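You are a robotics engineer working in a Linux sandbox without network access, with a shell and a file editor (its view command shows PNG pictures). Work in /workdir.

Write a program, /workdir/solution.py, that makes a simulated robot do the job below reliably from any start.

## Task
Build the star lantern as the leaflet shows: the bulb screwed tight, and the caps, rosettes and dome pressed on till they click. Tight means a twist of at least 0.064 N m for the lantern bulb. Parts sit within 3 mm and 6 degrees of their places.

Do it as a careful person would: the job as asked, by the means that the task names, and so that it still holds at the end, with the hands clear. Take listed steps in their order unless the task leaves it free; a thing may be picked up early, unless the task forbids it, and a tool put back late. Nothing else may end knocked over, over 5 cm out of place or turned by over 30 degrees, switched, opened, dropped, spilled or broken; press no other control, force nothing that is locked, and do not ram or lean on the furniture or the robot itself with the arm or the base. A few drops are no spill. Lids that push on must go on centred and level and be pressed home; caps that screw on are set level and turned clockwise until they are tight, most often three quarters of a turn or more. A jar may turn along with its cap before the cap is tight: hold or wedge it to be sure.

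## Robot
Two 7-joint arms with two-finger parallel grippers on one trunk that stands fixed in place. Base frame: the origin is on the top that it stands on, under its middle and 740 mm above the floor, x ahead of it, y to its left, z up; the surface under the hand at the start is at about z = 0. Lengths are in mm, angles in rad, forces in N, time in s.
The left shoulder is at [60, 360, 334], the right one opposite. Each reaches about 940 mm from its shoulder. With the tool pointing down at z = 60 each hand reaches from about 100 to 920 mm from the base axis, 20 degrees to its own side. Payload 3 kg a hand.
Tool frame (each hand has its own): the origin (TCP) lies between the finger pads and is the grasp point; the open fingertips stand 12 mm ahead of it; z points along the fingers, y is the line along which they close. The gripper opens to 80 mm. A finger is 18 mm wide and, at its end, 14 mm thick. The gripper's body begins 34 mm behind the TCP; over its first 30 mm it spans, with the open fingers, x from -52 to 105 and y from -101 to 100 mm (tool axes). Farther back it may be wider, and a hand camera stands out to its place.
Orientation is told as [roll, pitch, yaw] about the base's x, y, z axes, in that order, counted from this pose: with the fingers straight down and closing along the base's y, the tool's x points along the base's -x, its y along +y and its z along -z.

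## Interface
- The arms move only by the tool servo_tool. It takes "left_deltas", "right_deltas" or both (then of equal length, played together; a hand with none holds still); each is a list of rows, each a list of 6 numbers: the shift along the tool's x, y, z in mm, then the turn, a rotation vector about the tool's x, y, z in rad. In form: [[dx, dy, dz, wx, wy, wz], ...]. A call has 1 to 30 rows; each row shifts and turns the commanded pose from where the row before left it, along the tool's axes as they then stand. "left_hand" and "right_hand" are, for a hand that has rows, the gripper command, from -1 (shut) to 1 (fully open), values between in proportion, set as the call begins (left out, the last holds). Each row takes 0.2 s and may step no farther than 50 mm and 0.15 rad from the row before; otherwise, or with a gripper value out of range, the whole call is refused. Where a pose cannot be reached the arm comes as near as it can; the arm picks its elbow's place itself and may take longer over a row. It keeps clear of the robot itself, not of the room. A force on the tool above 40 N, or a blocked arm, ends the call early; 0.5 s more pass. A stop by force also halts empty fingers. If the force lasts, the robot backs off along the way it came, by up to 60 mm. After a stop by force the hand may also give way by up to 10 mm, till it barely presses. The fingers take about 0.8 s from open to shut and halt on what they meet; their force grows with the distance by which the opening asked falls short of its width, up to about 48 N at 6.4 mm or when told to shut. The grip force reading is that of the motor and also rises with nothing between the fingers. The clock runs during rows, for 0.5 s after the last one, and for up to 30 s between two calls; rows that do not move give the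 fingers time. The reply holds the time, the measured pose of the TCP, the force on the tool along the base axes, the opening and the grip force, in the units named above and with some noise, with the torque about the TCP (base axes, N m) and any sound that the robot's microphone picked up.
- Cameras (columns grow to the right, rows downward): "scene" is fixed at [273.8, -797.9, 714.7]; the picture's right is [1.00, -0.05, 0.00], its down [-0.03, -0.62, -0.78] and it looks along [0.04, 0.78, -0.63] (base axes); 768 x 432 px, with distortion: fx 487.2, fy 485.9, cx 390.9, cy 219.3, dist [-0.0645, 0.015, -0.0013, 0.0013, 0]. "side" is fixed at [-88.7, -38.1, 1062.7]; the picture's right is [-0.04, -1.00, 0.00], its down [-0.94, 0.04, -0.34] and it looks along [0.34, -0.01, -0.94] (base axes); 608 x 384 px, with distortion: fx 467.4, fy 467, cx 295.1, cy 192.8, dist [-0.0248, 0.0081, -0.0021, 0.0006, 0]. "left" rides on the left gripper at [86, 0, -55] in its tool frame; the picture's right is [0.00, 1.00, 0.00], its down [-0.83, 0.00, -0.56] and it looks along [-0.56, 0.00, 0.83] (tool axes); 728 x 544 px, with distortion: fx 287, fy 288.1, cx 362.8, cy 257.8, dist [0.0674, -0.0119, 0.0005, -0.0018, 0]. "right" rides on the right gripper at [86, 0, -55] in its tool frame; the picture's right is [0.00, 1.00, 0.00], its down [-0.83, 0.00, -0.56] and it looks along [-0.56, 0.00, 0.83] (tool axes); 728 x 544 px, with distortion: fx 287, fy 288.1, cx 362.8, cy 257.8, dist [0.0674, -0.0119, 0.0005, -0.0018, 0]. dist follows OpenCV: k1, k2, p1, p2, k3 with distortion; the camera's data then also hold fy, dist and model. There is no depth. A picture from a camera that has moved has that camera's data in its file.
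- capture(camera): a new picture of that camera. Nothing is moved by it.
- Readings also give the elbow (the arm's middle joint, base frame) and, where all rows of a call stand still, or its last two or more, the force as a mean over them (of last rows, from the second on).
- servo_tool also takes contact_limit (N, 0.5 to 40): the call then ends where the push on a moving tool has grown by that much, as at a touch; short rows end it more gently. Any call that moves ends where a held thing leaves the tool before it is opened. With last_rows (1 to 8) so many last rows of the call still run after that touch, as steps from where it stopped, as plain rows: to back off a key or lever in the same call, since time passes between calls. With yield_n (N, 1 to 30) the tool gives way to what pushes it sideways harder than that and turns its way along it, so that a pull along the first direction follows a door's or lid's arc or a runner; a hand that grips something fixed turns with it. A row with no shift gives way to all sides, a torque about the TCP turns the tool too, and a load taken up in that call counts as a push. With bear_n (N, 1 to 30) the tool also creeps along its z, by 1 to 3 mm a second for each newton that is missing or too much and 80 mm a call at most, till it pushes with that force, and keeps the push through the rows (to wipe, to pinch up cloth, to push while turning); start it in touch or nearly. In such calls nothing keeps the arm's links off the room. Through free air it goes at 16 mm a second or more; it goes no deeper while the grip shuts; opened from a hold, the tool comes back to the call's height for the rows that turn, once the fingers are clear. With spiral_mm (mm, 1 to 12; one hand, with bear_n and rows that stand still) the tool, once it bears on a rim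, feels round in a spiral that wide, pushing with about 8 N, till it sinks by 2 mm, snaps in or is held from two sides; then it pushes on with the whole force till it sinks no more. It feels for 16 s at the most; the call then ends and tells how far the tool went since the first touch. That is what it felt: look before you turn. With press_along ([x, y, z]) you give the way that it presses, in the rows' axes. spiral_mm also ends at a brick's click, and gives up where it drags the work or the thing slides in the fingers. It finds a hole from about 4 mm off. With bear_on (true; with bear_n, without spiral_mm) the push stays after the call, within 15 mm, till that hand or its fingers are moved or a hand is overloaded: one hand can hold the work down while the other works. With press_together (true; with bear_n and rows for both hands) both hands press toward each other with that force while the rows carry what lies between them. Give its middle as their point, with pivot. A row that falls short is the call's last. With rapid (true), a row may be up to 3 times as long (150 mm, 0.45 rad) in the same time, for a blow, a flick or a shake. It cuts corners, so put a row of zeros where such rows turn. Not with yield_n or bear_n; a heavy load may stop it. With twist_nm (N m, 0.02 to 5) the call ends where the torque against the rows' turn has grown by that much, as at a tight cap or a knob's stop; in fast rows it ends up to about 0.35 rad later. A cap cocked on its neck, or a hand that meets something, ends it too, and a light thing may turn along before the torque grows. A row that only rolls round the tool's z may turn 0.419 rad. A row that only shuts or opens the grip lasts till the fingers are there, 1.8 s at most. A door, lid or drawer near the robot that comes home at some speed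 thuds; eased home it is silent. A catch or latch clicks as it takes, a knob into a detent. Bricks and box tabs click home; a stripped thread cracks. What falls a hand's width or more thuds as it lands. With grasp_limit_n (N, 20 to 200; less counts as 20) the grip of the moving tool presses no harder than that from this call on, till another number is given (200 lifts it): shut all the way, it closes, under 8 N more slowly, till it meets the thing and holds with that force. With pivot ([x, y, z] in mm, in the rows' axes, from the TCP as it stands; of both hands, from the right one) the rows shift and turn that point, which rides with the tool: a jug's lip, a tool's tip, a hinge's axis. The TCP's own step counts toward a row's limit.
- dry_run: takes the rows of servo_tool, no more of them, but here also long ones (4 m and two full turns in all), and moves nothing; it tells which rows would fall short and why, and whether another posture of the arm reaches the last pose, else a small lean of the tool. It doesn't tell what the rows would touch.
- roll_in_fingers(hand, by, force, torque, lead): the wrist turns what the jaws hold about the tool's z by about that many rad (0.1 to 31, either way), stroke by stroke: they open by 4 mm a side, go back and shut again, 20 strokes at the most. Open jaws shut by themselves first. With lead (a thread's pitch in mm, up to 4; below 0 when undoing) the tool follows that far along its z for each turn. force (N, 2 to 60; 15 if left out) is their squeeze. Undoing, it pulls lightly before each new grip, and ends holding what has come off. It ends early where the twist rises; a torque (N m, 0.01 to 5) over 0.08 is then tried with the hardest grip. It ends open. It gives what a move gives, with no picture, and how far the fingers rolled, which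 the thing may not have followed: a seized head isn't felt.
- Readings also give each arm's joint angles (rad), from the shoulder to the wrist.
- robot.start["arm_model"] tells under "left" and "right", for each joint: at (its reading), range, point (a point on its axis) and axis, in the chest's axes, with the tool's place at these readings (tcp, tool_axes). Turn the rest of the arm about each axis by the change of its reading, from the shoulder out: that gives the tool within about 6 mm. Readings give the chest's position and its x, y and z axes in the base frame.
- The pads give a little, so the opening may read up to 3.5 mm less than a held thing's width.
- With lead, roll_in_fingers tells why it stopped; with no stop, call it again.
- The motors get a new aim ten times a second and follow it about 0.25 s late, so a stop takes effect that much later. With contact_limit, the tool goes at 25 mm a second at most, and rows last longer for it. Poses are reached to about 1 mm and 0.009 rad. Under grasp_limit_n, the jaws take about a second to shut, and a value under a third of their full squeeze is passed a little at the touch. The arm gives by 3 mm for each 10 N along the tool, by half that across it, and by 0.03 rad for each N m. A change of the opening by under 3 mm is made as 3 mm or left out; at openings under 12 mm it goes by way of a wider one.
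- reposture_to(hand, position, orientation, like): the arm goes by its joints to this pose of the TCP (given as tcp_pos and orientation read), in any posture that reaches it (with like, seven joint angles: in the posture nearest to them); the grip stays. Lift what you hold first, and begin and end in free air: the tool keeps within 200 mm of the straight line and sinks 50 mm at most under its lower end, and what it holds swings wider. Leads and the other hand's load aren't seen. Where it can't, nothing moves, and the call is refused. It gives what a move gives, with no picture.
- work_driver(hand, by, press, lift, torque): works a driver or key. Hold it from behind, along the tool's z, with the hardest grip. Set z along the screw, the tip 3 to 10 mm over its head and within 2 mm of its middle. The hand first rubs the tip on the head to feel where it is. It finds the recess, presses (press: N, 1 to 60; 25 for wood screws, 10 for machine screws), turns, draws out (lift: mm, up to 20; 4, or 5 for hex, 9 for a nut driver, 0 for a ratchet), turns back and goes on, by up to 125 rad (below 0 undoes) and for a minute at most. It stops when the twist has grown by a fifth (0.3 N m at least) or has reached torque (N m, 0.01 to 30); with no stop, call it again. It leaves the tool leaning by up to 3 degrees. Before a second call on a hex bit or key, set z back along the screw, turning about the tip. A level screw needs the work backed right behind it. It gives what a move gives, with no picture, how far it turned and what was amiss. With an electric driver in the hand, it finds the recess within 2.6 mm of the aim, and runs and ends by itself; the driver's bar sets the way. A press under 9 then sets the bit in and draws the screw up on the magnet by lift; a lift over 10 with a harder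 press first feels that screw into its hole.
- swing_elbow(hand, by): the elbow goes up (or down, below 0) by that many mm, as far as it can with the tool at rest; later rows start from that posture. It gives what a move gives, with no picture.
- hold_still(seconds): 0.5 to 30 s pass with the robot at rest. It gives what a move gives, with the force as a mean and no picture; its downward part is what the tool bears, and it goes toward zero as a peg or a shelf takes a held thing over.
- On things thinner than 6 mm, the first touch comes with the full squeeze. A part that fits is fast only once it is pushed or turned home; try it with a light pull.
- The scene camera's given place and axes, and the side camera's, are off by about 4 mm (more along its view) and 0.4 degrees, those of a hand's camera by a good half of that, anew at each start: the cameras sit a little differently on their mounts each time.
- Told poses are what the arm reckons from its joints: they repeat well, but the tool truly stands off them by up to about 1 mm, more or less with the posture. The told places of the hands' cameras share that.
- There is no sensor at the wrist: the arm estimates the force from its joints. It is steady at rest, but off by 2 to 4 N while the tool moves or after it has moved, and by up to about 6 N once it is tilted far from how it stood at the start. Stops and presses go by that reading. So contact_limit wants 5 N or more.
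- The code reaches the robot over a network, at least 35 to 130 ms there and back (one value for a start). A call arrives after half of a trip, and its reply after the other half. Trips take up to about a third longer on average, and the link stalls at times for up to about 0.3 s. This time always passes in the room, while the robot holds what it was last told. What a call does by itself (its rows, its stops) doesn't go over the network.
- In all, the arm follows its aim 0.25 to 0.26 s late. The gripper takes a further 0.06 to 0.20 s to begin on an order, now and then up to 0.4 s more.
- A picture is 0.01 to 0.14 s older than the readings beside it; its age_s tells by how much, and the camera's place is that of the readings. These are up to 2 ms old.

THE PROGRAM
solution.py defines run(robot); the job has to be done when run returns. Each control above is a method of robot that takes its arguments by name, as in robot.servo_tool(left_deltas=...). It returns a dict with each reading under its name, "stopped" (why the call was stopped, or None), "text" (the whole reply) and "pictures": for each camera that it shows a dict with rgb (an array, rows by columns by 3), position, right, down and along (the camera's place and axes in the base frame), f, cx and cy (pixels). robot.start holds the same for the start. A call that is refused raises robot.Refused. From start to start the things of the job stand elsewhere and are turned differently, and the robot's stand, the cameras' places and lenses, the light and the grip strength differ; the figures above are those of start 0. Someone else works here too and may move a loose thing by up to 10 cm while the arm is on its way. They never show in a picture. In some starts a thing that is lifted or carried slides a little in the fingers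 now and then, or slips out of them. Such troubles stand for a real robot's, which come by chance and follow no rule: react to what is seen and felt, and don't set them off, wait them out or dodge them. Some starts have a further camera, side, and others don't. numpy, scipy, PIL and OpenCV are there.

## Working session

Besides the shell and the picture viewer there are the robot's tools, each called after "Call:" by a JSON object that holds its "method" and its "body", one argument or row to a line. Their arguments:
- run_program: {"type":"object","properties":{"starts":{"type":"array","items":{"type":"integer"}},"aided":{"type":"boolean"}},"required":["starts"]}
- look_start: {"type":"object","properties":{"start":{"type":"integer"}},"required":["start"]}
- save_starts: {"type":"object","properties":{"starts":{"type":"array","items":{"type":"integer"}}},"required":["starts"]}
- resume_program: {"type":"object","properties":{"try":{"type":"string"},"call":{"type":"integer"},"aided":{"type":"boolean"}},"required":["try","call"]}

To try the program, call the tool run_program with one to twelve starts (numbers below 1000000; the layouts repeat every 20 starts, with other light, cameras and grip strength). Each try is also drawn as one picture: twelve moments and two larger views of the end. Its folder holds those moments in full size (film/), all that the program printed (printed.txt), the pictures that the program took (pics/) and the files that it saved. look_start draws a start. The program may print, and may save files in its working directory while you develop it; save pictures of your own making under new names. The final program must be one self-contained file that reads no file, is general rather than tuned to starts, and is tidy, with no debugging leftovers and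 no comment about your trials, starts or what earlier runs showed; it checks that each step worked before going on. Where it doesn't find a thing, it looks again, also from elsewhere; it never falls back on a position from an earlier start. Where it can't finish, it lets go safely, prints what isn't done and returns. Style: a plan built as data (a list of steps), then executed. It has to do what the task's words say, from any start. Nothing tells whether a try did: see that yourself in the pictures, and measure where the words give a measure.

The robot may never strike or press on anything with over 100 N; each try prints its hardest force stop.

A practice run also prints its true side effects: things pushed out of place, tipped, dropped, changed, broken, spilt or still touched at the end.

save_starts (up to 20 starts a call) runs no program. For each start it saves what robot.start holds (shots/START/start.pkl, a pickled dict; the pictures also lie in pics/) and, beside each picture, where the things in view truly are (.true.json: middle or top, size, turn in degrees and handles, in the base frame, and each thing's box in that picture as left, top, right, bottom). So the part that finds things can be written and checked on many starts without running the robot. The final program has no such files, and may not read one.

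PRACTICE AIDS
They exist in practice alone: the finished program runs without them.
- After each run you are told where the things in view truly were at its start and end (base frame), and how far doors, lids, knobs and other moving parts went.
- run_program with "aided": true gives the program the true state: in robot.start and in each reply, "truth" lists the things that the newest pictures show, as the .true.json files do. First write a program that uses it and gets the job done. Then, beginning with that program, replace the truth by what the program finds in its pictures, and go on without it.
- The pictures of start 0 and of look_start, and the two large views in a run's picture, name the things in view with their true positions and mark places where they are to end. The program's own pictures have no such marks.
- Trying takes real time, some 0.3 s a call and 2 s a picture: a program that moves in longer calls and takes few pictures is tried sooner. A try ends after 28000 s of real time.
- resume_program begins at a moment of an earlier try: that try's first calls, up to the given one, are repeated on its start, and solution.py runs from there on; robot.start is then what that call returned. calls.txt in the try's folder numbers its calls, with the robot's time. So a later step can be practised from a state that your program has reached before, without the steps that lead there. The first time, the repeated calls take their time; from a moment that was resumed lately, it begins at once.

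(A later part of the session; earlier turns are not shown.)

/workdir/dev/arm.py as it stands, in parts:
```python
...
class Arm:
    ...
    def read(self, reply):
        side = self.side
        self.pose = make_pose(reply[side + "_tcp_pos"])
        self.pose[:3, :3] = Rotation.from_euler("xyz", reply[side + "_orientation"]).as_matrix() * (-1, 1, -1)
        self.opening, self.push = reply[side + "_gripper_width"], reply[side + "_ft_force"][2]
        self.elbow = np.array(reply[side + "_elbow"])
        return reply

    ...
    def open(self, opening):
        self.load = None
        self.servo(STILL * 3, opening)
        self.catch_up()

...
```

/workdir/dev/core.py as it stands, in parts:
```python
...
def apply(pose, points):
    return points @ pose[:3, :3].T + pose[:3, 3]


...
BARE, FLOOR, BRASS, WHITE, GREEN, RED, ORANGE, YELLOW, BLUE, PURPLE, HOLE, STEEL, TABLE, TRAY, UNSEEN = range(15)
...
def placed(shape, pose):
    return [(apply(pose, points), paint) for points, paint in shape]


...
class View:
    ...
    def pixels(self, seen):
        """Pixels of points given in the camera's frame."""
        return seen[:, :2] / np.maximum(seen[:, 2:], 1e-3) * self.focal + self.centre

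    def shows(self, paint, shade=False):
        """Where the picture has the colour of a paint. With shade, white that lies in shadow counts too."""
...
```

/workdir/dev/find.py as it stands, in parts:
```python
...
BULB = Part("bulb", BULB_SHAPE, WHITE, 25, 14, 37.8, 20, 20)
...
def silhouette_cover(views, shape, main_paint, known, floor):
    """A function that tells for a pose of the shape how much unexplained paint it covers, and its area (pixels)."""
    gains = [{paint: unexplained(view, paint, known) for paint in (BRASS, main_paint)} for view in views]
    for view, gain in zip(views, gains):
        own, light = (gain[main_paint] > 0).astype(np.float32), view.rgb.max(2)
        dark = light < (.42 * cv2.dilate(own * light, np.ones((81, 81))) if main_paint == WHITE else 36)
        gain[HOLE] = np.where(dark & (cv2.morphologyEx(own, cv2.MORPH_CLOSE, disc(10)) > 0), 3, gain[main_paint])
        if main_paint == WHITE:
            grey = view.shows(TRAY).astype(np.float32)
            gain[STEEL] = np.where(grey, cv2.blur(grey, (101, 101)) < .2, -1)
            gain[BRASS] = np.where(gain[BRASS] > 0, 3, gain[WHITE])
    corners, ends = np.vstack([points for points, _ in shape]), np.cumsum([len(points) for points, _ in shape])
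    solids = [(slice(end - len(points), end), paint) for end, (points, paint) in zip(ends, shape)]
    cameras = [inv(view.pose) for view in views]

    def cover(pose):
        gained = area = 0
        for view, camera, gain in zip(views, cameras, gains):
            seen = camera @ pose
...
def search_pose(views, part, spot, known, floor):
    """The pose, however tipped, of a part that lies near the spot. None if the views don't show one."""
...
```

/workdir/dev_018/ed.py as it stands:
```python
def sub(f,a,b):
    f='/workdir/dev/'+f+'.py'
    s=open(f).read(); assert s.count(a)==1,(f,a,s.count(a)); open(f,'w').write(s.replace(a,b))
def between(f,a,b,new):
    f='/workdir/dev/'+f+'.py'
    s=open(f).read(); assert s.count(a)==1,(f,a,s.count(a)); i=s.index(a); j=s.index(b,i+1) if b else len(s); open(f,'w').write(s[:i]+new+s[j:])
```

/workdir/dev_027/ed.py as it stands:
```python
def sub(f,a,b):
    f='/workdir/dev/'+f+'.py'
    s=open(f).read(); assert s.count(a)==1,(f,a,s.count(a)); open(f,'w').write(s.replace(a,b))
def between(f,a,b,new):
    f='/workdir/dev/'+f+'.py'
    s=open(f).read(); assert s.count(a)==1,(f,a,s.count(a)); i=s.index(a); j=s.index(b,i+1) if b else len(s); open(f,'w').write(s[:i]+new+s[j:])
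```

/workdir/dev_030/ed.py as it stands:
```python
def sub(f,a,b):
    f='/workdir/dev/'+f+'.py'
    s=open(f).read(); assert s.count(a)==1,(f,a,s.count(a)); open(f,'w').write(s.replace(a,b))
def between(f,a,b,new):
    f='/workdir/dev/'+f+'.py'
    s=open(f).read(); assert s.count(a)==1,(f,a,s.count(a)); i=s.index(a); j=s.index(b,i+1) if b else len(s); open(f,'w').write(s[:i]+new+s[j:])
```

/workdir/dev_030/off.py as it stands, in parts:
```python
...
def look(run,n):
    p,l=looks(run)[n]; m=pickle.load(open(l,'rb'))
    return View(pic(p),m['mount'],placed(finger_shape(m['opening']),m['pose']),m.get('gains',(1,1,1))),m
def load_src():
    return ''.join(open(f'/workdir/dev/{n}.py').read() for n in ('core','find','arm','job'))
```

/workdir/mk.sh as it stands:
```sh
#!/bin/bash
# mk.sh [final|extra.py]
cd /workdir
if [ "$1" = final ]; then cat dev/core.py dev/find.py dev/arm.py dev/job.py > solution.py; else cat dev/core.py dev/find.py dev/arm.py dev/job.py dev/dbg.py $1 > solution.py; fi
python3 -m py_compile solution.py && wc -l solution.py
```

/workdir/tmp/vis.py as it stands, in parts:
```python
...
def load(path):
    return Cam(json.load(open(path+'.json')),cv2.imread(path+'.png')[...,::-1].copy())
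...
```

```bash
cd /workdir && sed -n 330,620p dev/job.py; cat dev/x12.py dev/x7.py dev/x8.py; cat dev/dbg.py; cat tmp/t44.py
```

```text
        for aim in islice(filter(roomy, aims), 0, 90, 3):
            way = self.route(arm, obstacles, points, arm.aim, raised(aim, 20))
            if way and arm.reaches(way, [aim]):
                arm.approach(way)
                arm.lower(height - 4, height + 2, limit=6, stride=2)
                self.release(arm, part)
                self.astray = None
                return
        raise Setback("there is no way to a place for the %s" % part.name)

    def rescue(self, arm, part, pose):
        """Takes a part from however it lies and puts it on bare table, turned toward upright."""
        self.forget(part, pose)
        obstacles = self.obstacles()
        for _, hover, aim, width in self.pinches(arm, part, pose, obstacles)[:150]:
            points = hand_points(width + PINCH_PLAY)
            free = obstacles.margin(points, line(hover, aim, 5))
            way = free and self.route(arm, obstacles, points, arm.aim, hover)
            if way and arm.reaches(way, [aim]):
                arm.approach(way, opening=width + PINCH_PLAY)
                self.grip(arm, part._replace(width=width, squeeze=25), pose, aim)
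                self.set_down(arm)
                self.astray = part
                return
        raise Setback("the %s can't be gripped where it is" % part.name)

    def find_stray(self, arm, part):
        """The pose of a part that got away, looked for first near the hand. None if it isn't seen."""
        near = arm.aim[:2]
        ahead = arm.azimuth(near)
        first = arm.outward(np.r_[near + polar(50, ahead), 170, ahead, .6])
        for lookout in [first] * arm.reaches([first]) + self.lookouts(arm):
            spots = find_strays(self.look_round(arm, lookout)[0], self.ground, part, self.solids())
            for spot in sorted(spots, key=lambda spot: norm(spot - near))[:2]:
                views = self.look_from(arm, [[*spot, 75 + 1.3 * part.top, arm.azimuth(spot) + turn, 0]
                                             for turn in (-1.5, 1.5, 0)])
                if len(views) > 1:
                    self.follow_frame(views[-1])
                    pose = search_pose(views, part, spot, self.solids(), self.floor())
                    if pose is not None:
                        return pose
        return None

    def retrieve(self, arm):
        """Deals with the part that is astray. True if it is the bulb and stands in its socket."""
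        part = self.astray
        pose = self.find_stray(arm, part)
        if pose is None or pose[2, 2] > np.cos(.16) and pose[2, 3] < TRAY_Z + 5:
            self.astray = None
        elif part is BULB and pose[2, 2] > np.cos(.3) and norm((pose @ (0, 0, 20, 1))[:2] - self.frame[:2, 3]) < 6:
            return True
        else:
            self.rescue(arm, part, pose)
        return False

    @staticmethod
    def release(arm, part):
        arm.open(part.width + FINGER_PLAY)
        arm.go([raised(arm.aim, part.top - part.tips + 8)], stride=10)

    def fetch(self, arm, step):
        """Takes a part for the step. A neighbour that is in the hand's way is first put aside."""
        poses = self.find(arm, step.part)
        for pose in poses:
            choice = self.choose_grasp(arm, step.part, pose, self.obstacles(pose), step)
            if choice:
                return self.pick(arm, step.part, pose, *choice)
        neighbours = sorted(self.loose, key=lambda found: norm(found[1][:2, 3] - poses[0][:2, 3]))
        for part, pose in neighbours[1:5]:
            if self.choose_grasp(arm, step.part, poses[0], self.obstacles(poses[0], pose)):
                choice = self.choose_grasp(arm, part, pose, self.obstacles(pose))
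                if choice:
                    self.pick(arm, part, pose, *choice)
                    return self.set_down(arm)
        return self.rescue(arm, step.part, poses[0])

    def make_room(self, arm):
        """Moves the frame away from the robot's post, as straight ahead as the things beside it allow."""
        beside = Obstacles(self.ground, self.leaflet + self.loose_solids())
        for shift in polar(45, np.array([0, .3, -.3, .6, -.6, .9, -.9])):
            if beside.margin(lathe([(127, 0)], sides=60), [[*self.frame[:2, 3] + shift, 2, 0, 0]]):
                return self.slide_frame(arm, shift)

    def slide_frame(self, arm, shift):
        """Slides the frame over the table by its farthest tall peg, or by the star point that is on that peg."""
        part, obstacles = POINTS[0], self.obstacles()
        peg = max((self.frame @ on_peg(TALL_PEG_RADIUS, k, FLOOR_Z) for k in range(5)), key=lambda pose: pose[0, 3])
        opening = part.width + FINGER_PLAY
        for _, aim in sorted(self.grasps(arm, part, peg, obstacles), key=lambda choice: choice[0]):
            way = self.route(arm, obstacles, hand_points(opening), arm.aim, raised(aim, 35))
            goal = aim + (*shift, 0, 0, 0)
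            if way and arm.reaches(way, [aim], [goal]):
                arm.approach(way, opening=opening)
                if arm.creep(aim) > 3:
                    raise Setback("the fingers met something beside the frame's peg")
                arm.shut(20)
                arm.creep(goal, limit=15, stride=4)
                self.frame = upright(*(arm.aim - aim)[:2], 0) @ self.frame
                arm.open(opening)
                return arm.go([raised(arm.aim, 35)], stride=10)

    def seat_aim(self, arm, step):
        """The aim nearest to the hand's yaw at which the load lies on its seat."""
        turns = np.arange(step.part.turns) * TURN / step.part.turns
        aims = [arm.aim_for(self.frame @ step.seat @ upright(0, 0, 0, yaw) @ inv(arm.load.pose)) for yaw in turns]
        return min(aims, key=lambda aim: abs(aim[3] - arm.aim[3]))

    def bring(self, arm, step):
        """Carries the load over its seat. If this grip doesn't allow that, puts it down and returns False."""
        way = self.way_to_seat(arm, step, arm.load, arm.aim, self.obstacles())
        if way:
            arm.approach(way)
        else:
            self.set_down(arm)
        return bool(way)

    def see_frame(self, arm):
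        if not self.follow_frame(arm.look(), arm.carried()):
            raise Setback("the frame isn't where it was")

    def insert(self, arm, step):
        """Lines the load up by sight and lowers it onto its peg or into its socket."""
        self.see_frame(arm)
        goal = self.seat_aim(arm, step)
        arm.go([raised(goal, step.clear)])
        arm.lower(goal[2] - 2, goal[2] + step.rest, limit=8, stride=2)
        sunk = arm.clicks or arm.z - goal[2] < step.rest or arm.feel_for_hole()
        if not arm.clicks:
            self.see_frame(arm)
            if not sunk or norm(self.off_seat(arm, step)[:2]) > 4.5:
                raise Setback("the %s missed its seat" % step.name)

    def off_seat(self, arm, step):
        """Where the load is, counted from its seat, if it hasn't slid in the fingers."""
        return (inv(self.frame @ step.seat) @ arm.pose @ arm.load.pose)[:3, 3]

    def feel_top(self, arm, step, opening=0):
        """Touches the top of the step's part with the fingertips. Returns how much too high it stands."""
        seat = self.frame @ step.seat
        obstacles, points = self.obstacles(), hand_points(opening)
        aims = [arm.aim_for(aim_pose([*seat[:2, 3], seat[2, 3] + step.part.top + 12.3, arm.aim[3] + turn, 0]))
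                for turn in (0, .6, -.6, 1.2, -1.2, 1.8, -1.8)]
        for aim in aims:
            if arm.may_reach(aim) and obstacles.margin(points, [raised(aim, 10)]):
                arm.go([np.r_[arm.aim[:2], max(arm.aim[2], aim[2] + 16), arm.aim[3:]], raised(aim, 16)])
                arm.servo(STILL * 5, opening, grasp_limit_n=20)
                arm.lower(aim[2] - 4, aim[2] + 2, limit=6, stride=1.5)
                return arm.z - aim[2]
        raise Setback("the top of the %s can't be reached" % step.name)

    # Fastening

    def screw(self, arm, step):
        """Turns the bulb in until it is tight, and feels whether it is down in its socket."""
        bulb, tight = step.part, False
        for _ in range(4):
            if arm.load:
                arm.open(bulb.width + 8)
            else:
                excess = self.feel_top(arm, step)
                arm.go([raised(arm.aim, 15)])
                if excess < -2.5:
                    raise Setback("the bulb isn't in its socket")
                if tight and excess < 2.5:
                    return
                arm.open(bulb.width + 8)
                arm.creep(raised(arm.aim, bulb.tips - bulb.top - 15))
            tight = any(arm.roll(9, BULB_TORQUE) for _ in range(4))
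            self.release(arm, bulb)
            self.follow_frame(arm.look(), placed(bulb.shape, self.frame @ step.seat))
        raise Setback("the bulb doesn't get tight")

    def settle(self, arm, step):
        """Works a star point down between the ribs of its cell. In doubt, feels how high it lies."""
        for swing in (.08, .18):
            if self.off_seat(arm, step)[2] > 2.5:
                arm.wiggle(swing)
        doubtful = self.off_seat(arm, step)[2] > 2.5
        self.release(arm, step.part)
        if doubtful:
            if self.feel_top(arm, step, opening=12) > 2.5:
                raise Setback("the %s rests on the ribs" % step.name)
            arm.go([raised(arm.aim, 20)])

    def click(self, arm, step):
        """Presses a part home, first in the grip and then, if need be, with the fingertips."""
        seat_z = (self.frame @ step.seat)[2, 3]
        if arm.clicks == 0:
            arm.press(24, seat_z + step.part.tips + tip_drop(arm.aim[4]) - 2.5)
        self.release(arm, step.part)
        for force in (30, 45):
            if arm.clicks == 0:
                self.feel_top(arm, step)
                arm.press(force, seat_z + step.part.top + 12 - 3)
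                arm.go([raised(arm.aim, 15)])
        if arm.clicks == 0:
            raise Setback("the %s didn't click" % step.name)

    # Carrying out the plan

    def attempt(self, arm, step):
        """One go at a step. False if it only put a part down in a better place."""
        if not arm.calibrated:
            self.calibrate(arm)
        if self.frame[0, 3] < NEAREST_FRAME and not arm.load:
            self.make_room(arm)
        if arm.load:
            astray = self.astray
            self.survey(arm, self.lookouts(arm)[0])
            self.set_down(arm)
            self.astray = astray
        elif self.astray and self.retrieve(arm):
            self.screw(arm, step)
            return True
        elif not self.astray:
            self.fetch(arm, step)
        if not (arm.load and self.bring(arm, step)):
            return False
        arm.clicks = 0
        self.insert(arm, step)
        step.fasten(self, arm, step)
        return True

    def carry_out(self, step):
        """Works at a step until it is done. False if it can't be."""
        arm, self.failed_grasps = self.arms[step.side], []
        for _ in range(ATTEMPTS):
            try:
                self.park(self.other_than(arm))
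                if self.attempt(arm, step):
                    self.done.append(step)
                    self.astray = None
                    return True
            except Setback as setback:
                print("%s: %s" % (step.name, setback))
                arm.back_off()
        return False

    def let_go(self):
        for arm in self.arms.values():
            if arm.load:
                self.set_down(arm)

    def look_over(self):
        """Looks at the lantern from above and strikes out the steps whose parts aren't in their places."""
        if self.done:
            arm = self.arms[self.done[-1].side]
            self.park(self.other_than(arm))
            view, _ = self.look_round(arm, arm.outward(np.r_[self.frame[:2, 3] + (70, 0), 200, 0, .6]))
            seen = [coverage(view, step.part.shape, self.frame @ step.seat, step.part.paint, self.lantern(step))
                    for step in self.done]
            self.done = [step for step, (share, area) in zip(self.done, seen) if share > .5 or area < 60]

    def clear_hands(self):
        for arm in self.arms.values():
            self.park(arm)


def make_plan():
    """The leaflet's steps, in its order."""
    plan = [Step("bulb", BULB, upright(0, 0, FLOOR_Z), 36, 8.5, "right", Job.screw)]
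    plan += [Step(POINTS[k].name, POINTS[k], on_peg(TALL_PEG_RADIUS, k, FLOOR_Z), 39, 14, "left", Job.settle)
             for k in (0, 2, 4, 3, 1)]
    plan += [Step("cap %d" % (k + 1), CAP, on_peg(TALL_PEG_RADIUS, k, FLOOR_Z + 20), 19, 4, "right", Job.click)
             for k in range(5)]
    plan += [Step("rosette %d" % (k + 1), ROSETTE, on_peg(SHORT_PEG_RADIUS, k + .5, FLOOR_Z, TURN / 20), 21, 4,
                  "right", Job.click) for k in range(5)]
    return plan + [Step("dome", DOME, upright(0, 0, FLOOR_Z), 47, 4, "left", Job.click)]


def run(robot):
    plan, job = make_plan(), Job(robot)

    def build():
        job.get_bearings()
        for step in plan:
            if not job.carry_out(step):
                break

    for stage in (build, job.let_go, job.look_over, job.clear_hands):
        try:
            stage()
        except Setback as setback:
            print(setback)
    done = [step.name for step in job.done]
    missing = [step.name for step in plan if step.name not in done]
    print("Not done: " + ", ".join(missing) if missing else "The lantern is built.")


import os
S = int(os.getcwd().split('start')[-1]); rng = np.random.default_rng(S)
_bring, DROPS = Job.bring, [1]
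def bring(self, arm, step):
    if not DROPS: return _bring(self, arm, step)
    DROPS.pop()
    way = self.way_to_seat(arm, step, arm.load, arm.aim, self.obstacles()); part = arm.load.part
    if S % 4 == 0:
        if S % 8: arm.approach(way)
        arm.open(part.width + 12)
    else:
        j = int(rng.integers(1, len(way) - 1))
        arm.go(way[:j]); arm.load = None
        arm.move(way[j:min(j + 2, len(way) - 1)] or [arm.aim], opening=part.width + 12)
    log('DROP', arm.aim)
    raise Setback('test drop at %s' % arm.aim[:3].round())
Job.bring = bring
_make_plan = make_plan
make_plan = lambda: _make_plan()[:1]


import os
S = int(os.getcwd().split('start')[-1]); rng = np.random.default_rng(S)
ATTEMPTS = 22
DROPS = {}
_bring = Job.bring
def bring(self, arm, step):
    if step.name not in DROPS:
        DROPS[step.name] = 0 if step.part is BULB else DOME_DROPS if step.part is DOME else int(rng.uniform() < P_DROP)
    way = DROPS[step.name] and self.way_to_seat(arm, step, arm.load, arm.aim, self.obstacles())
    if not way: return _bring(self, arm, step)
    DROPS[step.name] -= 1
    fine = [aim for a, b in zip(way, way[1:-1]) for aim in line(a, b, 10)]
    r = np.array([norm(aim[:2] - self.frame[:2, 3]) for aim in fine])
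    ok = np.flatnonzero(r < (140 if rng.uniform() < (.75 if step.part is DOME else .3) else 999))
    at = fine[int(rng.choice(ok))] if len(ok) else fine[-1]
    j = max(1, int(np.argmin([norm(at - aim) for aim in way[:-1]])) - 1)
    arm.go(way[:j]); part, arm.load = arm.load.part, None
    arm.move(way[j:min(j + 2, len(way) - 1)] or [arm.aim], opening=part.width + 12)
    log('DROP', step.name, at[:3], 'r%.0f' % norm(at[:2] - self.frame[:2, 3]))
    raise Setback('injected drop r%.0f' % norm(at[:2] - self.frame[:2, 3]))
Job.bring = bring
_find_stray = Job.find_stray
MISSES = [0]
def find_stray(self, arm, part):
    r = _find_stray(self, arm, part)
    MISSES[0] = MISSES[0] + 1 if r is None else 0
    if MISSES[0] >= 2: raise SystemExit('two misses')
    return r
Job.find_stray = find_stray
P_DROP, DOME_DROPS = .2, 3

_roll = Arm.roll; FAKED = []
def roll(self, angle, torque):
    if not FAKED and int(self.robot.start['left_tcp_pos'][0] * 10) % 2:
        FAKED.append(1); log('FAKE tight'); _roll(self, 3, torque); return True
    return _roll(self, angle, torque)
Arm.roll = roll


# ---- development helpers
import pickle, re, time, traceback
LOG = open('log.txt', 'w')
np.set_printoptions(precision=2, suppress=True, linewidth=200)
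def log(*a): print(re.sub(' +', ' ', ' '.join(map(str, a))).replace('[ ', '[').replace(' ]', ']'), file=LOG, flush=True)
STD = ('time', 'left_', 'right_', 'chest', 'left joints', 'right joints', 'stops so far')
def extra(rep): return ' | '.join(l for l in rep['text'].split('\n') if not l.startswith(STD)).replace('the force on the tool changed by as much as was asked; the commanded pose now lies on the row\'s line, as far along as the tool got', 'TOUCH')
def six(T): return np.r_[T[:3, 3], np.degrees(Rotation.from_matrix(T[:3, :3]).as_rotvec())]
N = [0]; LAST = [None]
_read = Arm.read
def read(self, reply):
    _read(self, reply)
    s = self.side
    log(f". #{N[0]} {reply['time']:.1f} {s[0]} {self.aim_for(self.pose)} w{self.opening} g{reply[s+'_finger_force']} F{np.array(reply[s+'_ft_force'])} E{np.array(reply[s+'_elbow']).round().astype(int)} J{np.array(reply[s+'_joint angles'])} {extra(reply)}")
    return reply
Arm.read = read
_fit = fit
def fit(views, shape, pose, slack, *a, **k):
    r = _fit(views, shape, pose, slack, *a, **k)
    who = sys._getframe(1).f_code.co_name
    if who not in ('<genexpr>', 'find_parts'):
        log(f"~ #{N[0]} {who} {six(r.pose)} d{six(inv(pose) @ r.pose)} n{r.matched} s{r.share:.2f}")
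    return r
import sys
def traced(name, show=lambda self, r, a: ''):
    f = getattr(Job, name); static = isinstance(Job.__dict__[name], staticmethod)
    def g(*a, **k):
        t = time.process_time(); log('>', name, *[x.name for x in a if isinstance(x, (Step, Part))])
        try: r = f(*a, **k)
        except Setback as e: log('! SETBACK', name, e); raise
        x = show(a[0], r, a)
        if x: log('<', name, x, f'cpu{time.process_time()-t:.1f}')
        return r
    setattr(Job, name, staticmethod(g) if static else g)
traced('survey', lambda s, r, a: ' '.join(f"{p.name[:3]}({T[0,3]:.0f},{T[1,3]:.0f})" for p, T in r))
traced('choose_grasp', lambda s, r, a: str(r and r[0]))
traced('off_seat', lambda s, r, a: str(r))
traced('find_stray', lambda s, r, a: 'None' if r is None else f"{apply(r, np.array([[14.6*(a[2].turns==1),0,a[2].top/2]]))[0]} tilt {np.degrees(np.arccos(r[2,2].clip(-1,1))):.0f}")
traced('pinches', lambda s, r, a: f'{len(r)} ' + ' '.join(f'{c:.1f} {aim} w{w:.0f};' for c, _, aim, w in r[:2]))
traced('feel_top', lambda s, r, a: f'{r:.1f}')
traced('calibrate', lambda s, r, a: f'{six(a[1].mount)}')
traced('bring', lambda s, r, a: str(r))
for n in ('make_room', 'pick', 'set_down', 'insert', 'screw', 'settle', 'click', 'carry_out', 'rescue'): traced(n)
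class Counted:
    def __init__(self, robot): self._r = robot
    def __getattr__(self, n):
        f = getattr(self._r, n)
        if n in ('start', 'Refused'): return f
        def g(**k):
            N[0] += 1
            try: r = f(**k)
            except self._r.Refused as e: log('! REFUSED', n, e); raise
            if n == 'dry_run' and 'every row' not in r['text']: log('? dry', r['text'][:140].replace('\n', ' '))
            return r
        return g
_run = run
def run(robot): _run(Counted(robot))

_shut = Arm.shut
_coverage = coverage
def coverage(*a, **k):
    r = _coverage(*a, **k)
    if sys._getframe(1).f_code.co_name in ('look_over', 'look_again'): log('COVER', a[3], round(r[0], 2), r[1])
    return r
_search = search_pose
def search_pose(views, part, spot, known, floor):
    r = _search(views, part, spot, known, floor)
    T = LAST[0]; T = T['things'] if isinstance(T, dict) else T or []
    t = min([t for t in T if 'centre' in t and part.name.split()[0] in t['name']], key=lambda t: norm(spot - t['centre'][:2]), default=None)
    log('SEARCH', part.name, spot, r is not None, 'true', t and (t['centre'], t['tilt']))
    pickle.dump(dict(part=part.name, spot=spot, known=known, floor=floor.astype(np.float16), pose=r, truth=t, views=[v.n for v in views]), open('search_%03d.pkl' % N[0], 'wb'))
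    return r
_look = Arm.look
def look(self):
    reply = self.call("capture", camera=self.side); LAST[:] = [reply.get('truth')]
    view = View(reply["pictures"][self.side], self.mount, placed(finger_shape(self.opening), self.pose), self.gains)
    pickle.dump(dict(gains=self.gains, side=self.side, pose=self.pose, mount=self.mount, opening=self.opening, load=self.load and (self.load.part.name, self.load.pose), truth=reply.get('truth')), open('look_%03d.pkl' % N[0], 'wb'))
    if self.load and reply.get('truth'):
        P = self.pose @ self.load.pose
        c = apply(P, np.array([[14.6 * (self.load.part.turns == 1), 0, self.load.part.top / 2]]))[0]
        T = reply['truth']; T = T['things'] if isinstance(T, dict) and 'things' in T else T
        try:
            t = min([t for t in T if 'centre' in t], key=lambda t: norm(c - t['centre']))
            if norm(c - t['centre']) < 30: log('T', N[0], t['name'], self.pose[:3, :3].T @ (t['centre'] - c), t['tilt'], t['yaw'], np.degrees(yaw_of(P)).round(1))
        except Exception as e: log('T?', e, str(T)[:300])
    view.n = N[0]
    return view
Arm.look = look
exec(open('/workdir/dev/off.py').read()); exec(load_src())
import time
rows=[]
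for d in sys.argv[1:]:
  for f in sorted(glob.glob(f'runs/{d}/search_*')):
    m=pickle.load(open(f,'rb'))
    if m.get('part','bulb')!='bulb': continue
    V=[look(d,n)[0] for n in m['views']]; t=time.time()
    known=[(p,c+(c>=11)*d.startswith('032')) for p,c in m['known']]
    pose=search_pose(V,BULB,m['spot'],known,m['floor'].astype(np.float32)); row=[]
    print(d,f[-7:-4],None if pose is None else (pose[:3,3].round(1),pose[:3,2].round(2)),round(time.time()-t))
    for v in (V*3)[:3]:
        im=cv2.resize(v.rgb.astype(np.uint8)[...,::-1],None,fx=2,fy=2,interpolation=cv2.INTER_CUBIC)
        if pose is not None:
            for pts,_ in placed(BULB.shape,pose): cv2.polylines(im,[cv2.convexHull((v.pixels(apply(inv(v.pose),pts))*2+.5).astype(np.int32))],True,(0,0,255),1)
        x,y=(2*v.pixels(apply(inv(v.pose),np.array([[*m['spot'],20]])))[0]).astype(int).clip(90,990); row.append(im[y-90:y+90,x-90:x+90])
    rows.append(np.hstack(row))
if len(rows)%2: rows.append(rows[0]*0)
cv2.imwrite('tmp/v.png',np.vstack([np.hstack(rows[k:k+2]) for k in range(0,len(rows),2)]))
```

```bash
cd /workdir && cat dev/off.py && ls runs/033_start3 | head -60 && grep -n "SEARCH\|SETBACK\|find_stray\|DROP" runs/033_start3/log.txt | head -40; cat tmp/t45.py
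```

```text
import json,sys,os
import numpy as np,cv2
from PIL import Image
def pic(path):
    j=json.load(open(path+'.json')); j['rgb']=np.array(Image.open(path+'.png').convert('RGB')); return j
import glob,pickle
def looks(run):
    d=glob.glob('/workdir/runs/'+run+'*')[0]
    P=sorted(f[:-4] for f in glob.glob(d+'/pics/*.png') if not os.path.basename(f).startswith('000_'))
    P.sort(key=lambda f:int(os.path.basename(f).split('_')[0]))
    L=sorted(glob.glob(d+'/look_*.pkl'),key=lambda f:int(f[:-4].split('_')[-1]))
    assert len(P)==len(L),(len(P),len(L))
    return {int(l[:-4].split('_')[-1]):(p,l) for p,l in zip(P,L)}
def look(run,n):
    p,l=looks(run)[n]; m=pickle.load(open(l,'rb'))
    return View(pic(p),m['mount'],placed(finger_shape(m['opening']),m['pose']),m.get('gains',(1,1,1))),m
def load_src():
    return ''.join(open(f'/workdir/dev/{n}.py').read() for n in ('core','find','arm','job'))
calls.txt
film
film.png
log.txt
look_005.pkl
look_006.pkl
look_009.pkl
look_010.pkl
look_013.pkl
look_016.pkl
look_019.pkl
look_022.pkl
look_025.pkl
look_027.pkl
look_031.pkl
look_034.pkl
look_047.pkl
look_050.pkl
look_053.pkl
look_056.pkl
look_065.pkl
look_067.pkl
look_070.pkl
look_073.pkl
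look_076.pkl
look_079.pkl
look_081.pkl
look_083.pkl
look_085.pkl
look_090.pkl
look_092.pkl
look_094.pkl
look_096.pkl
look_099.pkl
look_102.pkl
look_105.pkl
look_107.pkl
look_109.pkl
look_111.pkl
look_116.pkl
look_118.pkl
look_120.pkl
look_122.pkl
look_125.pkl
look_128.pkl
look_131.pkl
look_133.pkl
look_135.pkl
look_137.pkl
look_142.pkl
look_144.pkl
look_146.pkl
look_148.pkl
look_151.pkl
look_154.pkl
look_157.pkl
look_159.pkl
look_161.pkl
look_163.pkl
look_168.pkl
42:DROP [300.92 -0.43 87.87 0.87 -0.]
45:> find_stray bulb
53:SEARCH bulb [307.58 217.43] True true None
54:< find_stray [297.16 242.14 53.95] tilt 7 cpu8.2
61:! SETBACK rescue the fingers met something beside the bulb
64:> find_stray bulb
77:SEARCH bulb [308.03 -132.73] False true None
82:< find_stray None cpu10.5
100:! SETBACK rescue the bulb can't be gripped where it is
103:> find_stray bulb
116:SEARCH bulb [337.29 -130.01] False true None
121:< find_stray None cpu11.6
139:! SETBACK rescue the bulb can't be gripped where it is
142:> find_stray bulb
155:SEARCH bulb [336.36 -127.63] False true None
160:< find_stray None cpu11.5
178:! SETBACK rescue the bulb can't be gripped where it is
181:> find_stray bulb
194:SEARCH bulb [316.21 -134.07] False true None
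199:< find_stray None cpu12.2
217:! SETBACK rescue the bulb can't be gripped where it is
220:> find_stray bulb
233:SEARCH bulb [343.93 -127.29] False true None
239:< find_stray None cpu12.3
257:! SETBACK rescue the bulb can't be gripped where it is
260:> find_stray bulb
273:SEARCH bulb [325.93 -131.96] False true None
278:< find_stray None cpu12.1
296:! SETBACK rescue the bulb can't be gripped where it is
299:> find_stray bulb
312:SEARCH bulb [326.81 -132.34] False true None
317:< find_stray None cpu12.2
335:! SETBACK rescue the bulb can't be gripped where it is
338:> find_stray bulb
351:SEARCH bulb [353.93 -123.51] False true None
356:< find_stray None cpu12.6
374:! SETBACK rescue the bulb can't be gripped where it is
377:> find_stray bulb
390:SEARCH bulb [333.25 -131.12] False true None
395:< find_stray None cpu12.5
exec(open('/workdir/dev/off.py').read()); exec(load_src())
for s in (1,2,3,5,6,7):
    d=f'032_start{s}'; L=sorted(looks(d)); V={n:look(d,n) for n in L}
    n=[n for n in L if V[n][1]['pose'][2,3]>290 and V[n][1]['side']=='right'][-1]; v=V[n][0]
    fr=find_frame(v); sc=placed(FRAME,fr)+find_leaflet([v],fr); g=Ground(v,sc)
    print(s,n,np.round(find_strays(v,g,BULB,sc)).tolist(),[(p.name,T[:2,3].round()) for p,T in find_parts(v,g,sc) if p is BULB])
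```

```bash
cd /workdir && for s in 2 4 5 6 7 12; do echo == $s; grep -n "SEARCH\|SETBACK\|< find_stray\|DROP\|< pinches" runs/033_start$s/log.txt | cut -c1-220 | head -14; done; ls runs/03[23]_start*/search_* | wc -l
```

```text
== 2
41:DROP [332.36 34.57 88.46 1.11 -0.]
52:SEARCH bulb [358.87 10.16] True true None
53:< find_stray [360.08 12.19 29.09] tilt 58 cpu8.2
56:< pinches 962 2.0 [352.32 14.24 44.58 -0.26 -0.] w25; 2.1 [356.19 13.22 44.58 -0.26 -0.] w25; cpu3.4
77:SEARCH bulb [487.3 -295.09] True true None
78:< find_stray [491.88 -295.3 12.59] tilt 83 cpu7.8
81:< pinches 4015 1.8 [485.37 -295.32 17.36 0. -0.42] w25; 1.9 [484.52 -295.33 19.03 0. -0.42] w25; cpu3.5
101:SEARCH bulb [516.93 -351.7] True true None
102:< find_stray [521.26 -351.68 12.77] tilt 86 cpu8.0
105:< pinches 4626 2.2 [513.96 -352.09 25.82 0.05 -0.42] w25; 2.4 [527.7 -351.32 17.08 3.2 0.77] w25; cpu3.6
125:SEARCH bulb [453.39 -417.34] True true None
126:< find_stray [458.38 -418.05 12.56] tilt 90 cpu8.2
129:< pinches 4568 1.7 [456.75 -417.92 16.22 -0.08 -0.42] w25; 1.8 [449.16 -417.35 16.11 -0.08 -0.42] w25; cpu3.9
150:SEARCH bulb [446.82 -476.03] True true None
== 4
42:DROP [290.69 0.58 76.89 1.03 -0.]
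53:SEARCH bulb [255.11 -55.59] False true None
58:SEARCH bulb [233.11 -57.24] False true None
65:SEARCH bulb [360.87 42.12] True true None
66:< find_stray [359.34 22.88 32.06] tilt 37 cpu23.6
69:< pinches 3322 0.7 [360.27 23.32 35.93 0.44 0.26] w25; 0.8 [360.98 23.66 38.82 0.44 0.26] w25; cpu3.6
89:SEARCH bulb [447.83 -108.07] True true None
90:< find_stray [448.54 -112.75 20.9] tilt 154 cpu8.0
93:< pinches 2049 4.2 [451.88 -112.64 17.75 -0.33 -0.21] w29; 4.2 [449.1 -111.68 17.13 -0.33 -0.21] w29; cpu4.0
113:SEARCH bulb [414.08 -494.26] True true None
114:< find_stray [417.5 -497.68 12.36] tilt 84 cpu8.1
117:< pinches 4466 2.4 [411.82 -493.15 25.78 -0.68 -0.42] w25; 2.7 [422.81 -502.03 21.51 2.46 0.77] w25; cpu3.7
138:SEARCH bulb [333.84 -531.21] True true None
139:< find_stray [336.77 -533.41 12.67] tilt 84 cpu8.3
== 5
41:DROP [310.3 -42.16 87.82 0.87 0.]
52:SEARCH bulb [224.54 -85.5] True true None
53:< find_stray [231.03 -77.43 27.79] tilt 77 cpu8.0
56:< pinches 1695 1.9 [232.02 -75.18 35.47 1.16 -0.21] w25; 2.0 [233.2 -72.5 36.1 1.16 -0.21] w25; cpu3.7
76:SEARCH bulb [357.4 -456.09] True true None
77:< find_stray [361.13 -458.65 12.42] tilt 85 cpu7.5
80:< pinches 4413 2.9 [360.87 -458.51 13.31 1.06 -0.] w37; 2.9 [360.87 -458.51 15.36 1.06 -0.] w37; cpu3.4
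100:SEARCH bulb [372.65 -525.89] True true None
101:< find_stray [368.42 -530.73 12.67] tilt 86 cpu7.9
104:< pinches 5060 1.6 [369.21 -529.3 16.32 -2.07 -0.42] w25; 1.6 [369.89 -528.07 16.13 -2.07 -0.42] w25; cpu3.4
125:SEARCH bulb [427.71 -545.74] True true None
126:< find_stray [431.39 -548.95 12.32] tilt 84 cpu7.5
129:< pinches 5031 1.2 [428.97 -547.17 16.1 -0.64 -0.42] w25; 1.2 [430.08 -547.99 15.97 -0.64 -0.42] w25; cpu3.5
150:SEARCH bulb [482.73 -510.92] True true None
== 6
41:DROP [343.58 -172.91 88.1 0.54 -0.]
52:SEARCH bulb [390.31 -208.81] True true None
53:< find_stray [385.42 -212.81 16.48] tilt 82 cpu8.0
56:< pinches 6 5.6 [385.94 -210.77 26.11 1.56 -0.21] w38; 6.5 [389.41 -203.18 28.04 1.56 -0.21] w29; cpu3.6
77:SEARCH bulb [418.98 -540.23] True true None
78:< find_stray [417.65 -533.94 12.28] tilt 87 cpu7.6
81:< pinches 4577 1.9 [417.72 -536.98 15.69 1.59 -0.42] w25; 1.9 [417.86 -543.07 15.98 -1.55 0.77] w25; cpu3.4
101:SEARCH bulb [466.47 -518.77] True true None
102:< find_stray [470.03 -521.1 12.3] tilt 90 cpu7.7
105:< pinches 4781 1.5 [468.56 -520.4 15.95 -0.45 -0.42] w25; 1.5 [471.92 -522.01 15.85 -0.45 -0.42] w25; cpu3.5
125:SEARCH bulb [489.28 -456.46] True true None
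126:< find_stray [493.49 -458.07 12.28] tilt 89 cpu8.0
129:< pinches 4338 2.8 [493.13 -457.95 16.03 1.27 -0.] w37; 2.8 [493.13 -457.95 16.28 1.27 -0.] w37; cpu3.5
149:SEARCH bulb [482.82 -526.3] True true None
== 7
41:DROP [305.37 -25.71 87.83 0.91 0.]
52:SEARCH bulb [324.7 84.12] True true None
53:< find_stray [326.91 80.56 26.87] tilt 65 cpu8.1
56:< pinches 1526 0.9 [322.73 76.12 36.31 0.82 -0.21] w25; 1.0 [325.19 78.73 36.3 0.82 -0.21] w25; cpu3.4
76:SEARCH bulb [370.46 -487.12] True true None
77:< find_stray [365. -483.72 21.39] tilt 157 cpu7.7
80:< pinches 5884 2.8 [365. -483.72 21.39 -0.56 0.77] w25; 2.9 [367.44 -485.25 18.61 -0.56 0.77] w25; cpu3.5
101:SEARCH bulb [449.1 -502.32] True true None
102:< find_stray [442.56 -499.98 12.14] tilt 88 cpu7.9
105:< pinches 4561 1.6 [441.47 -499.56 16.61 -0.37 0.77] w25; 1.6 [447.1 -501.73 17.17 -0.37 0.77] w25; cpu3.5
125:SEARCH bulb [533.75 -565.24] True true None
126:< find_stray [528.35 -562.92 12.35] tilt 84 cpu8.0
129:< pinches 5156 1.3 [534.01 -566.13 16.19 -0.52 0.77] w25; 1.3 [532.58 -565.32 17.39 -0.52 0.77] w25; cpu3.6
149:SEARCH bulb [596.33 -507.82] True true None
== 12
42:DROP [315.88 -10.97 76.63 0.8 -0.]
53:SEARCH bulb [362.09 -31.94] True true None
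54:< find_stray [356.19 -35.02 32.44] tilt 104 cpu8.2
57:< pinches 1891 3.1 [357.55 -33.5 42.07 0.84 -0.21] w25; 3.1 [363.92 -26.36 37.76 0.84 -0.21] w25; cpu3.5
77:SEARCH bulb [556.91 -337.88] True true None
78:< find_stray [550.48 -338.59 12.31] tilt 86 cpu7.7
81:< pinches 3707 1.6 [549.35 -338.69 16.2 0.08 0.77] w25; 1.6 [559.58 -337.84 16. 0.08 0.77] w25; cpu3.7
101:SEARCH bulb [606.3 -417.26] True true None
102:< find_stray [600.18 -418.04 12.43] tilt 82 cpu8.0
105:< pinches 4910 1.3 [606.66 -417.72 16.46 0.05 0.77] w25; 1.3 [609.3 -417.59 16.12 0.05 0.77] w25; cpu3.8
125:SEARCH bulb [610.64 -498.93] True true None
126:< find_stray [604.45 -499.04 12.44] tilt 83 cpu8.2
129:< pinches 4996 1.4 [610.95 -499.35 16.32 -0.05 0.77] w25; 1.4 [613.57 -499.47 16.13 -0.05 0.77] w25; cpu3.8
150:SEARCH bulb [602.87 -438.32] True true None
98
```

```bash
cd /workdir && cat > tmp/t46.py <<'E'
exec(open('/workdir/dev/off.py').read()); exec(load_src())
import time
rows=[]
for a in sys.argv[1:]:
    d,k=a.split(':'); f=sorted(glob.glob(f'runs/{d}/search_*'))[int(k)]
    m=pickle.load(open(f,'rb'))
    V=[look(d,n)[0] for n in m['views']]; t=time.time()
    known=[(p,c+(c>=11)*d.startswith('032')) for p,c in m['known']]
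    pose=search_pose(V,BULB,m['spot'],known,m['floor'].astype(np.float32)); row=[]
    print(d,f[-7:-4],None if pose is None else (pose[:3,3].round(1),pose[:3,2].round(2)),round(time.time()-t))
    for v in (V*3)[:3]:
        im=cv2.resize(v.rgb.astype(np.uint8)[...,::-1],None,fx=2,fy=2,interpolation=cv2.INTER_CUBIC)
        if pose is not None:
            for pts,_ in placed(BULB.shape,pose): cv2.polylines(im,[cv2.convexHull((v.pixels(apply(inv(v.pose),pts))*2+.5).astype(np.int32))],True,(0,0,255),1)
        x,y=(2*v.pixels(apply(inv(v.pose),np.array([[*m['spot'],20]])))[0]).astype(int).clip(110,970); row.append(im[y-110:y+110,x-110:x+110])
    rows.append(np.hstack(row))
if len(rows)%2: rows.append(rows[0]*0)
cv2.imwrite('tmp/v.png',np.vstack([np.hstack(rows[k:k+2]) for k in range(0,len(rows),2)]))
E
python3 - <<'E'
exec(open('/workdir/dev/ed.py').read())
sub('find','''            grey = view.shows(TRAY).astype(np.float32)
            gain[STEEL] = np.where(grey, cv2.blur(grey, (101, 101)) < .2, -1)
''','''            grey = view.shows(TRAY).astype(np.float32)
            gain[STEEL] = grey * (cv2.blur(grey, (101, 101)) < .2) - own - view.shows(TABLE)
''')
E
ls runs/032_start*/search_*; python3 tmp/t46.py 033_start4:3 033_start7:1 033_start4:2 033_start7:0 033_start12:0 033_start6:0 033_start2:0 033_start5:0 032_start7:0 032_start2:0 032_start1:0 032_start6:0
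```

```text
runs/032_start1/search_055.pkl
runs/032_start2/search_054.pkl
runs/032_start6/search_054.pkl
runs/032_start7/search_055.pkl
033_start4 102 (array([ 452.1, -120.1,   37.8]), array([-0.18,  0.38, -0.9 ])) 6
033_start7 080 (array([ 359.2, -480.2,   38.8]), array([ 0.31, -0.2 , -0.93])) 6
033_start4 077 (array([349.1,  17.4,  17. ]), array([0.54, 0.28, 0.79])) 6
033_start7 056 (array([307. ,  61.4,  24.2]), array([0.71, 0.68, 0.15])) 6
033_start12 057 (array([344. , -48.7,  37.1]), array([ 0.64,  0.72, -0.25])) 6
033_start6 056 (array([ 369. , -221.8,   13.9]), array([0.87, 0.48, 0.14])) 6
033_start2 056 (array([375.6,   8.1,  19.1]), array([-0.82,  0.22,  0.53])) 6
033_start5 056 (array([239.2, -61. ,  23.6]), array([-0.42, -0.88,  0.24])) 6
032_start7 055 (array([355.3, -37.2,  28.5]), array([-0.79,  0.57,  0.24])) 6
032_start2 054 (array([334.5, -13.8,  18.3]), array([-0.08,  0.79,  0.61])) 6
032_start1 055 (array([ 377.4, -222.9,    3.3]), array([ 0.01, -0.06,  1.  ])) 6
032_start6 054 (array([ 397.1, -215.8,   16.5]), array([-0.95, -0.32,  0.04])) 6
```

View /workdir/tmp/v.png

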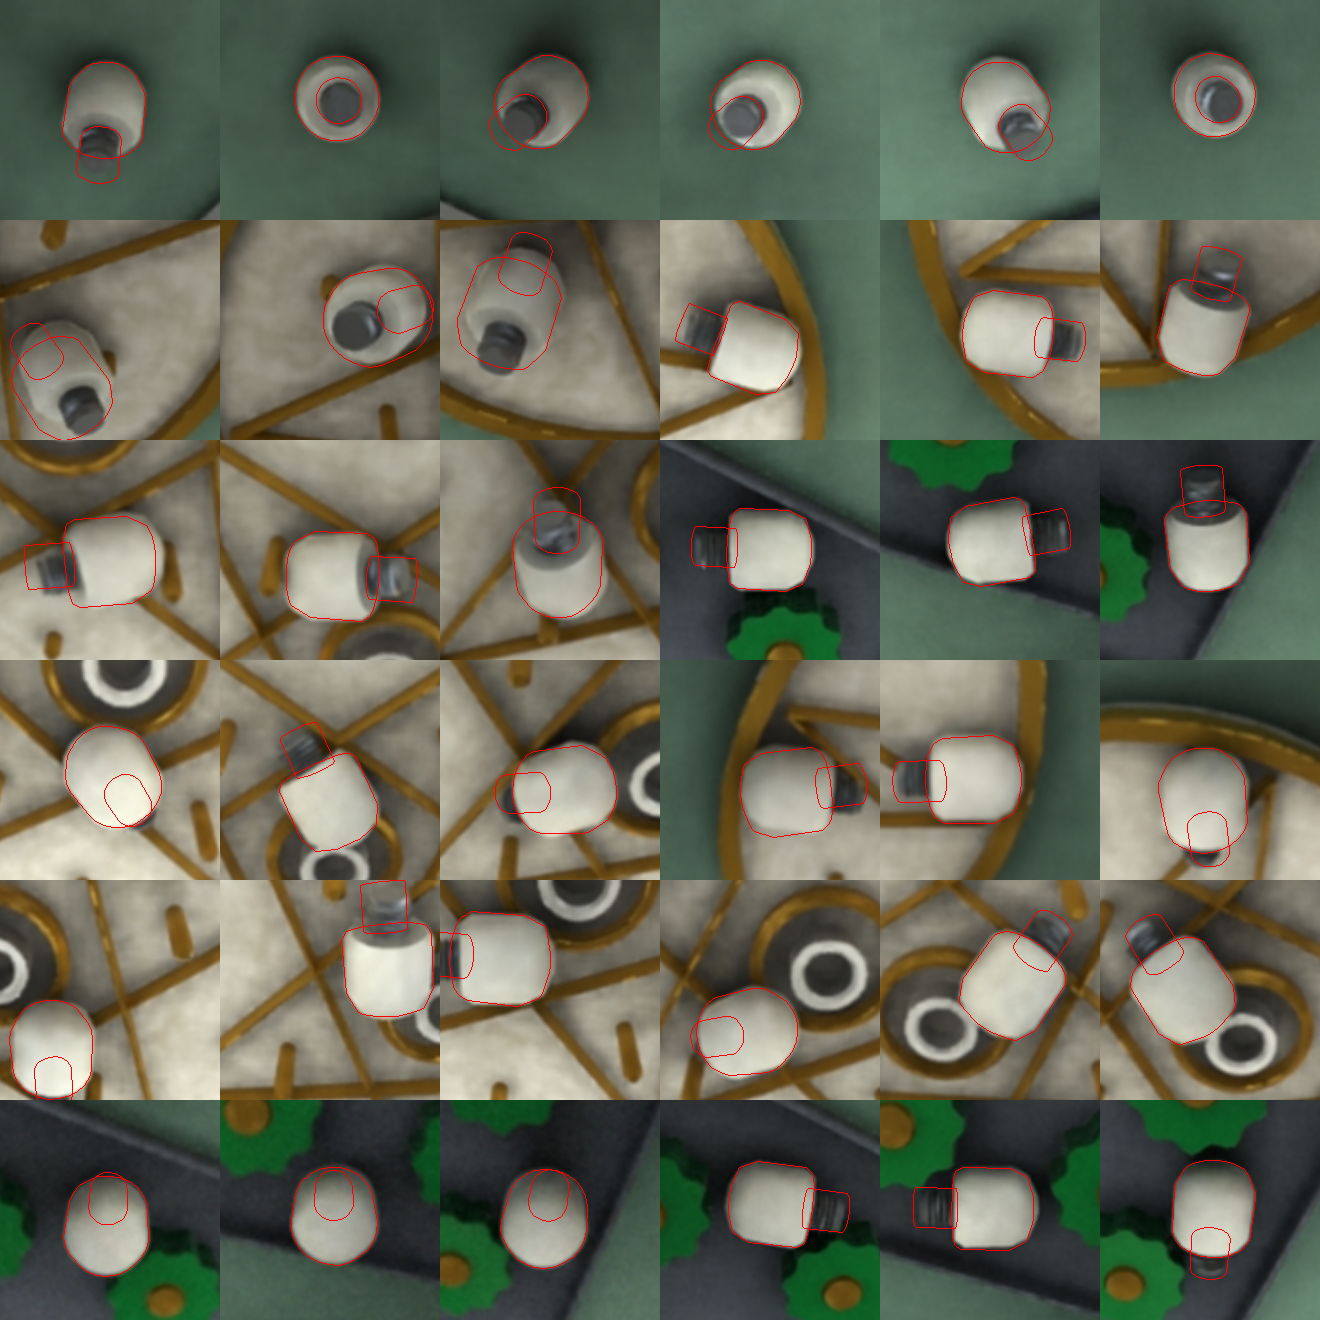

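```bash
cd /workdir && echo "ATTEMPTS = 7" >> dev/x12.py && ./mk.sh dev/x12.py
```

```text
1596 solution.py
```

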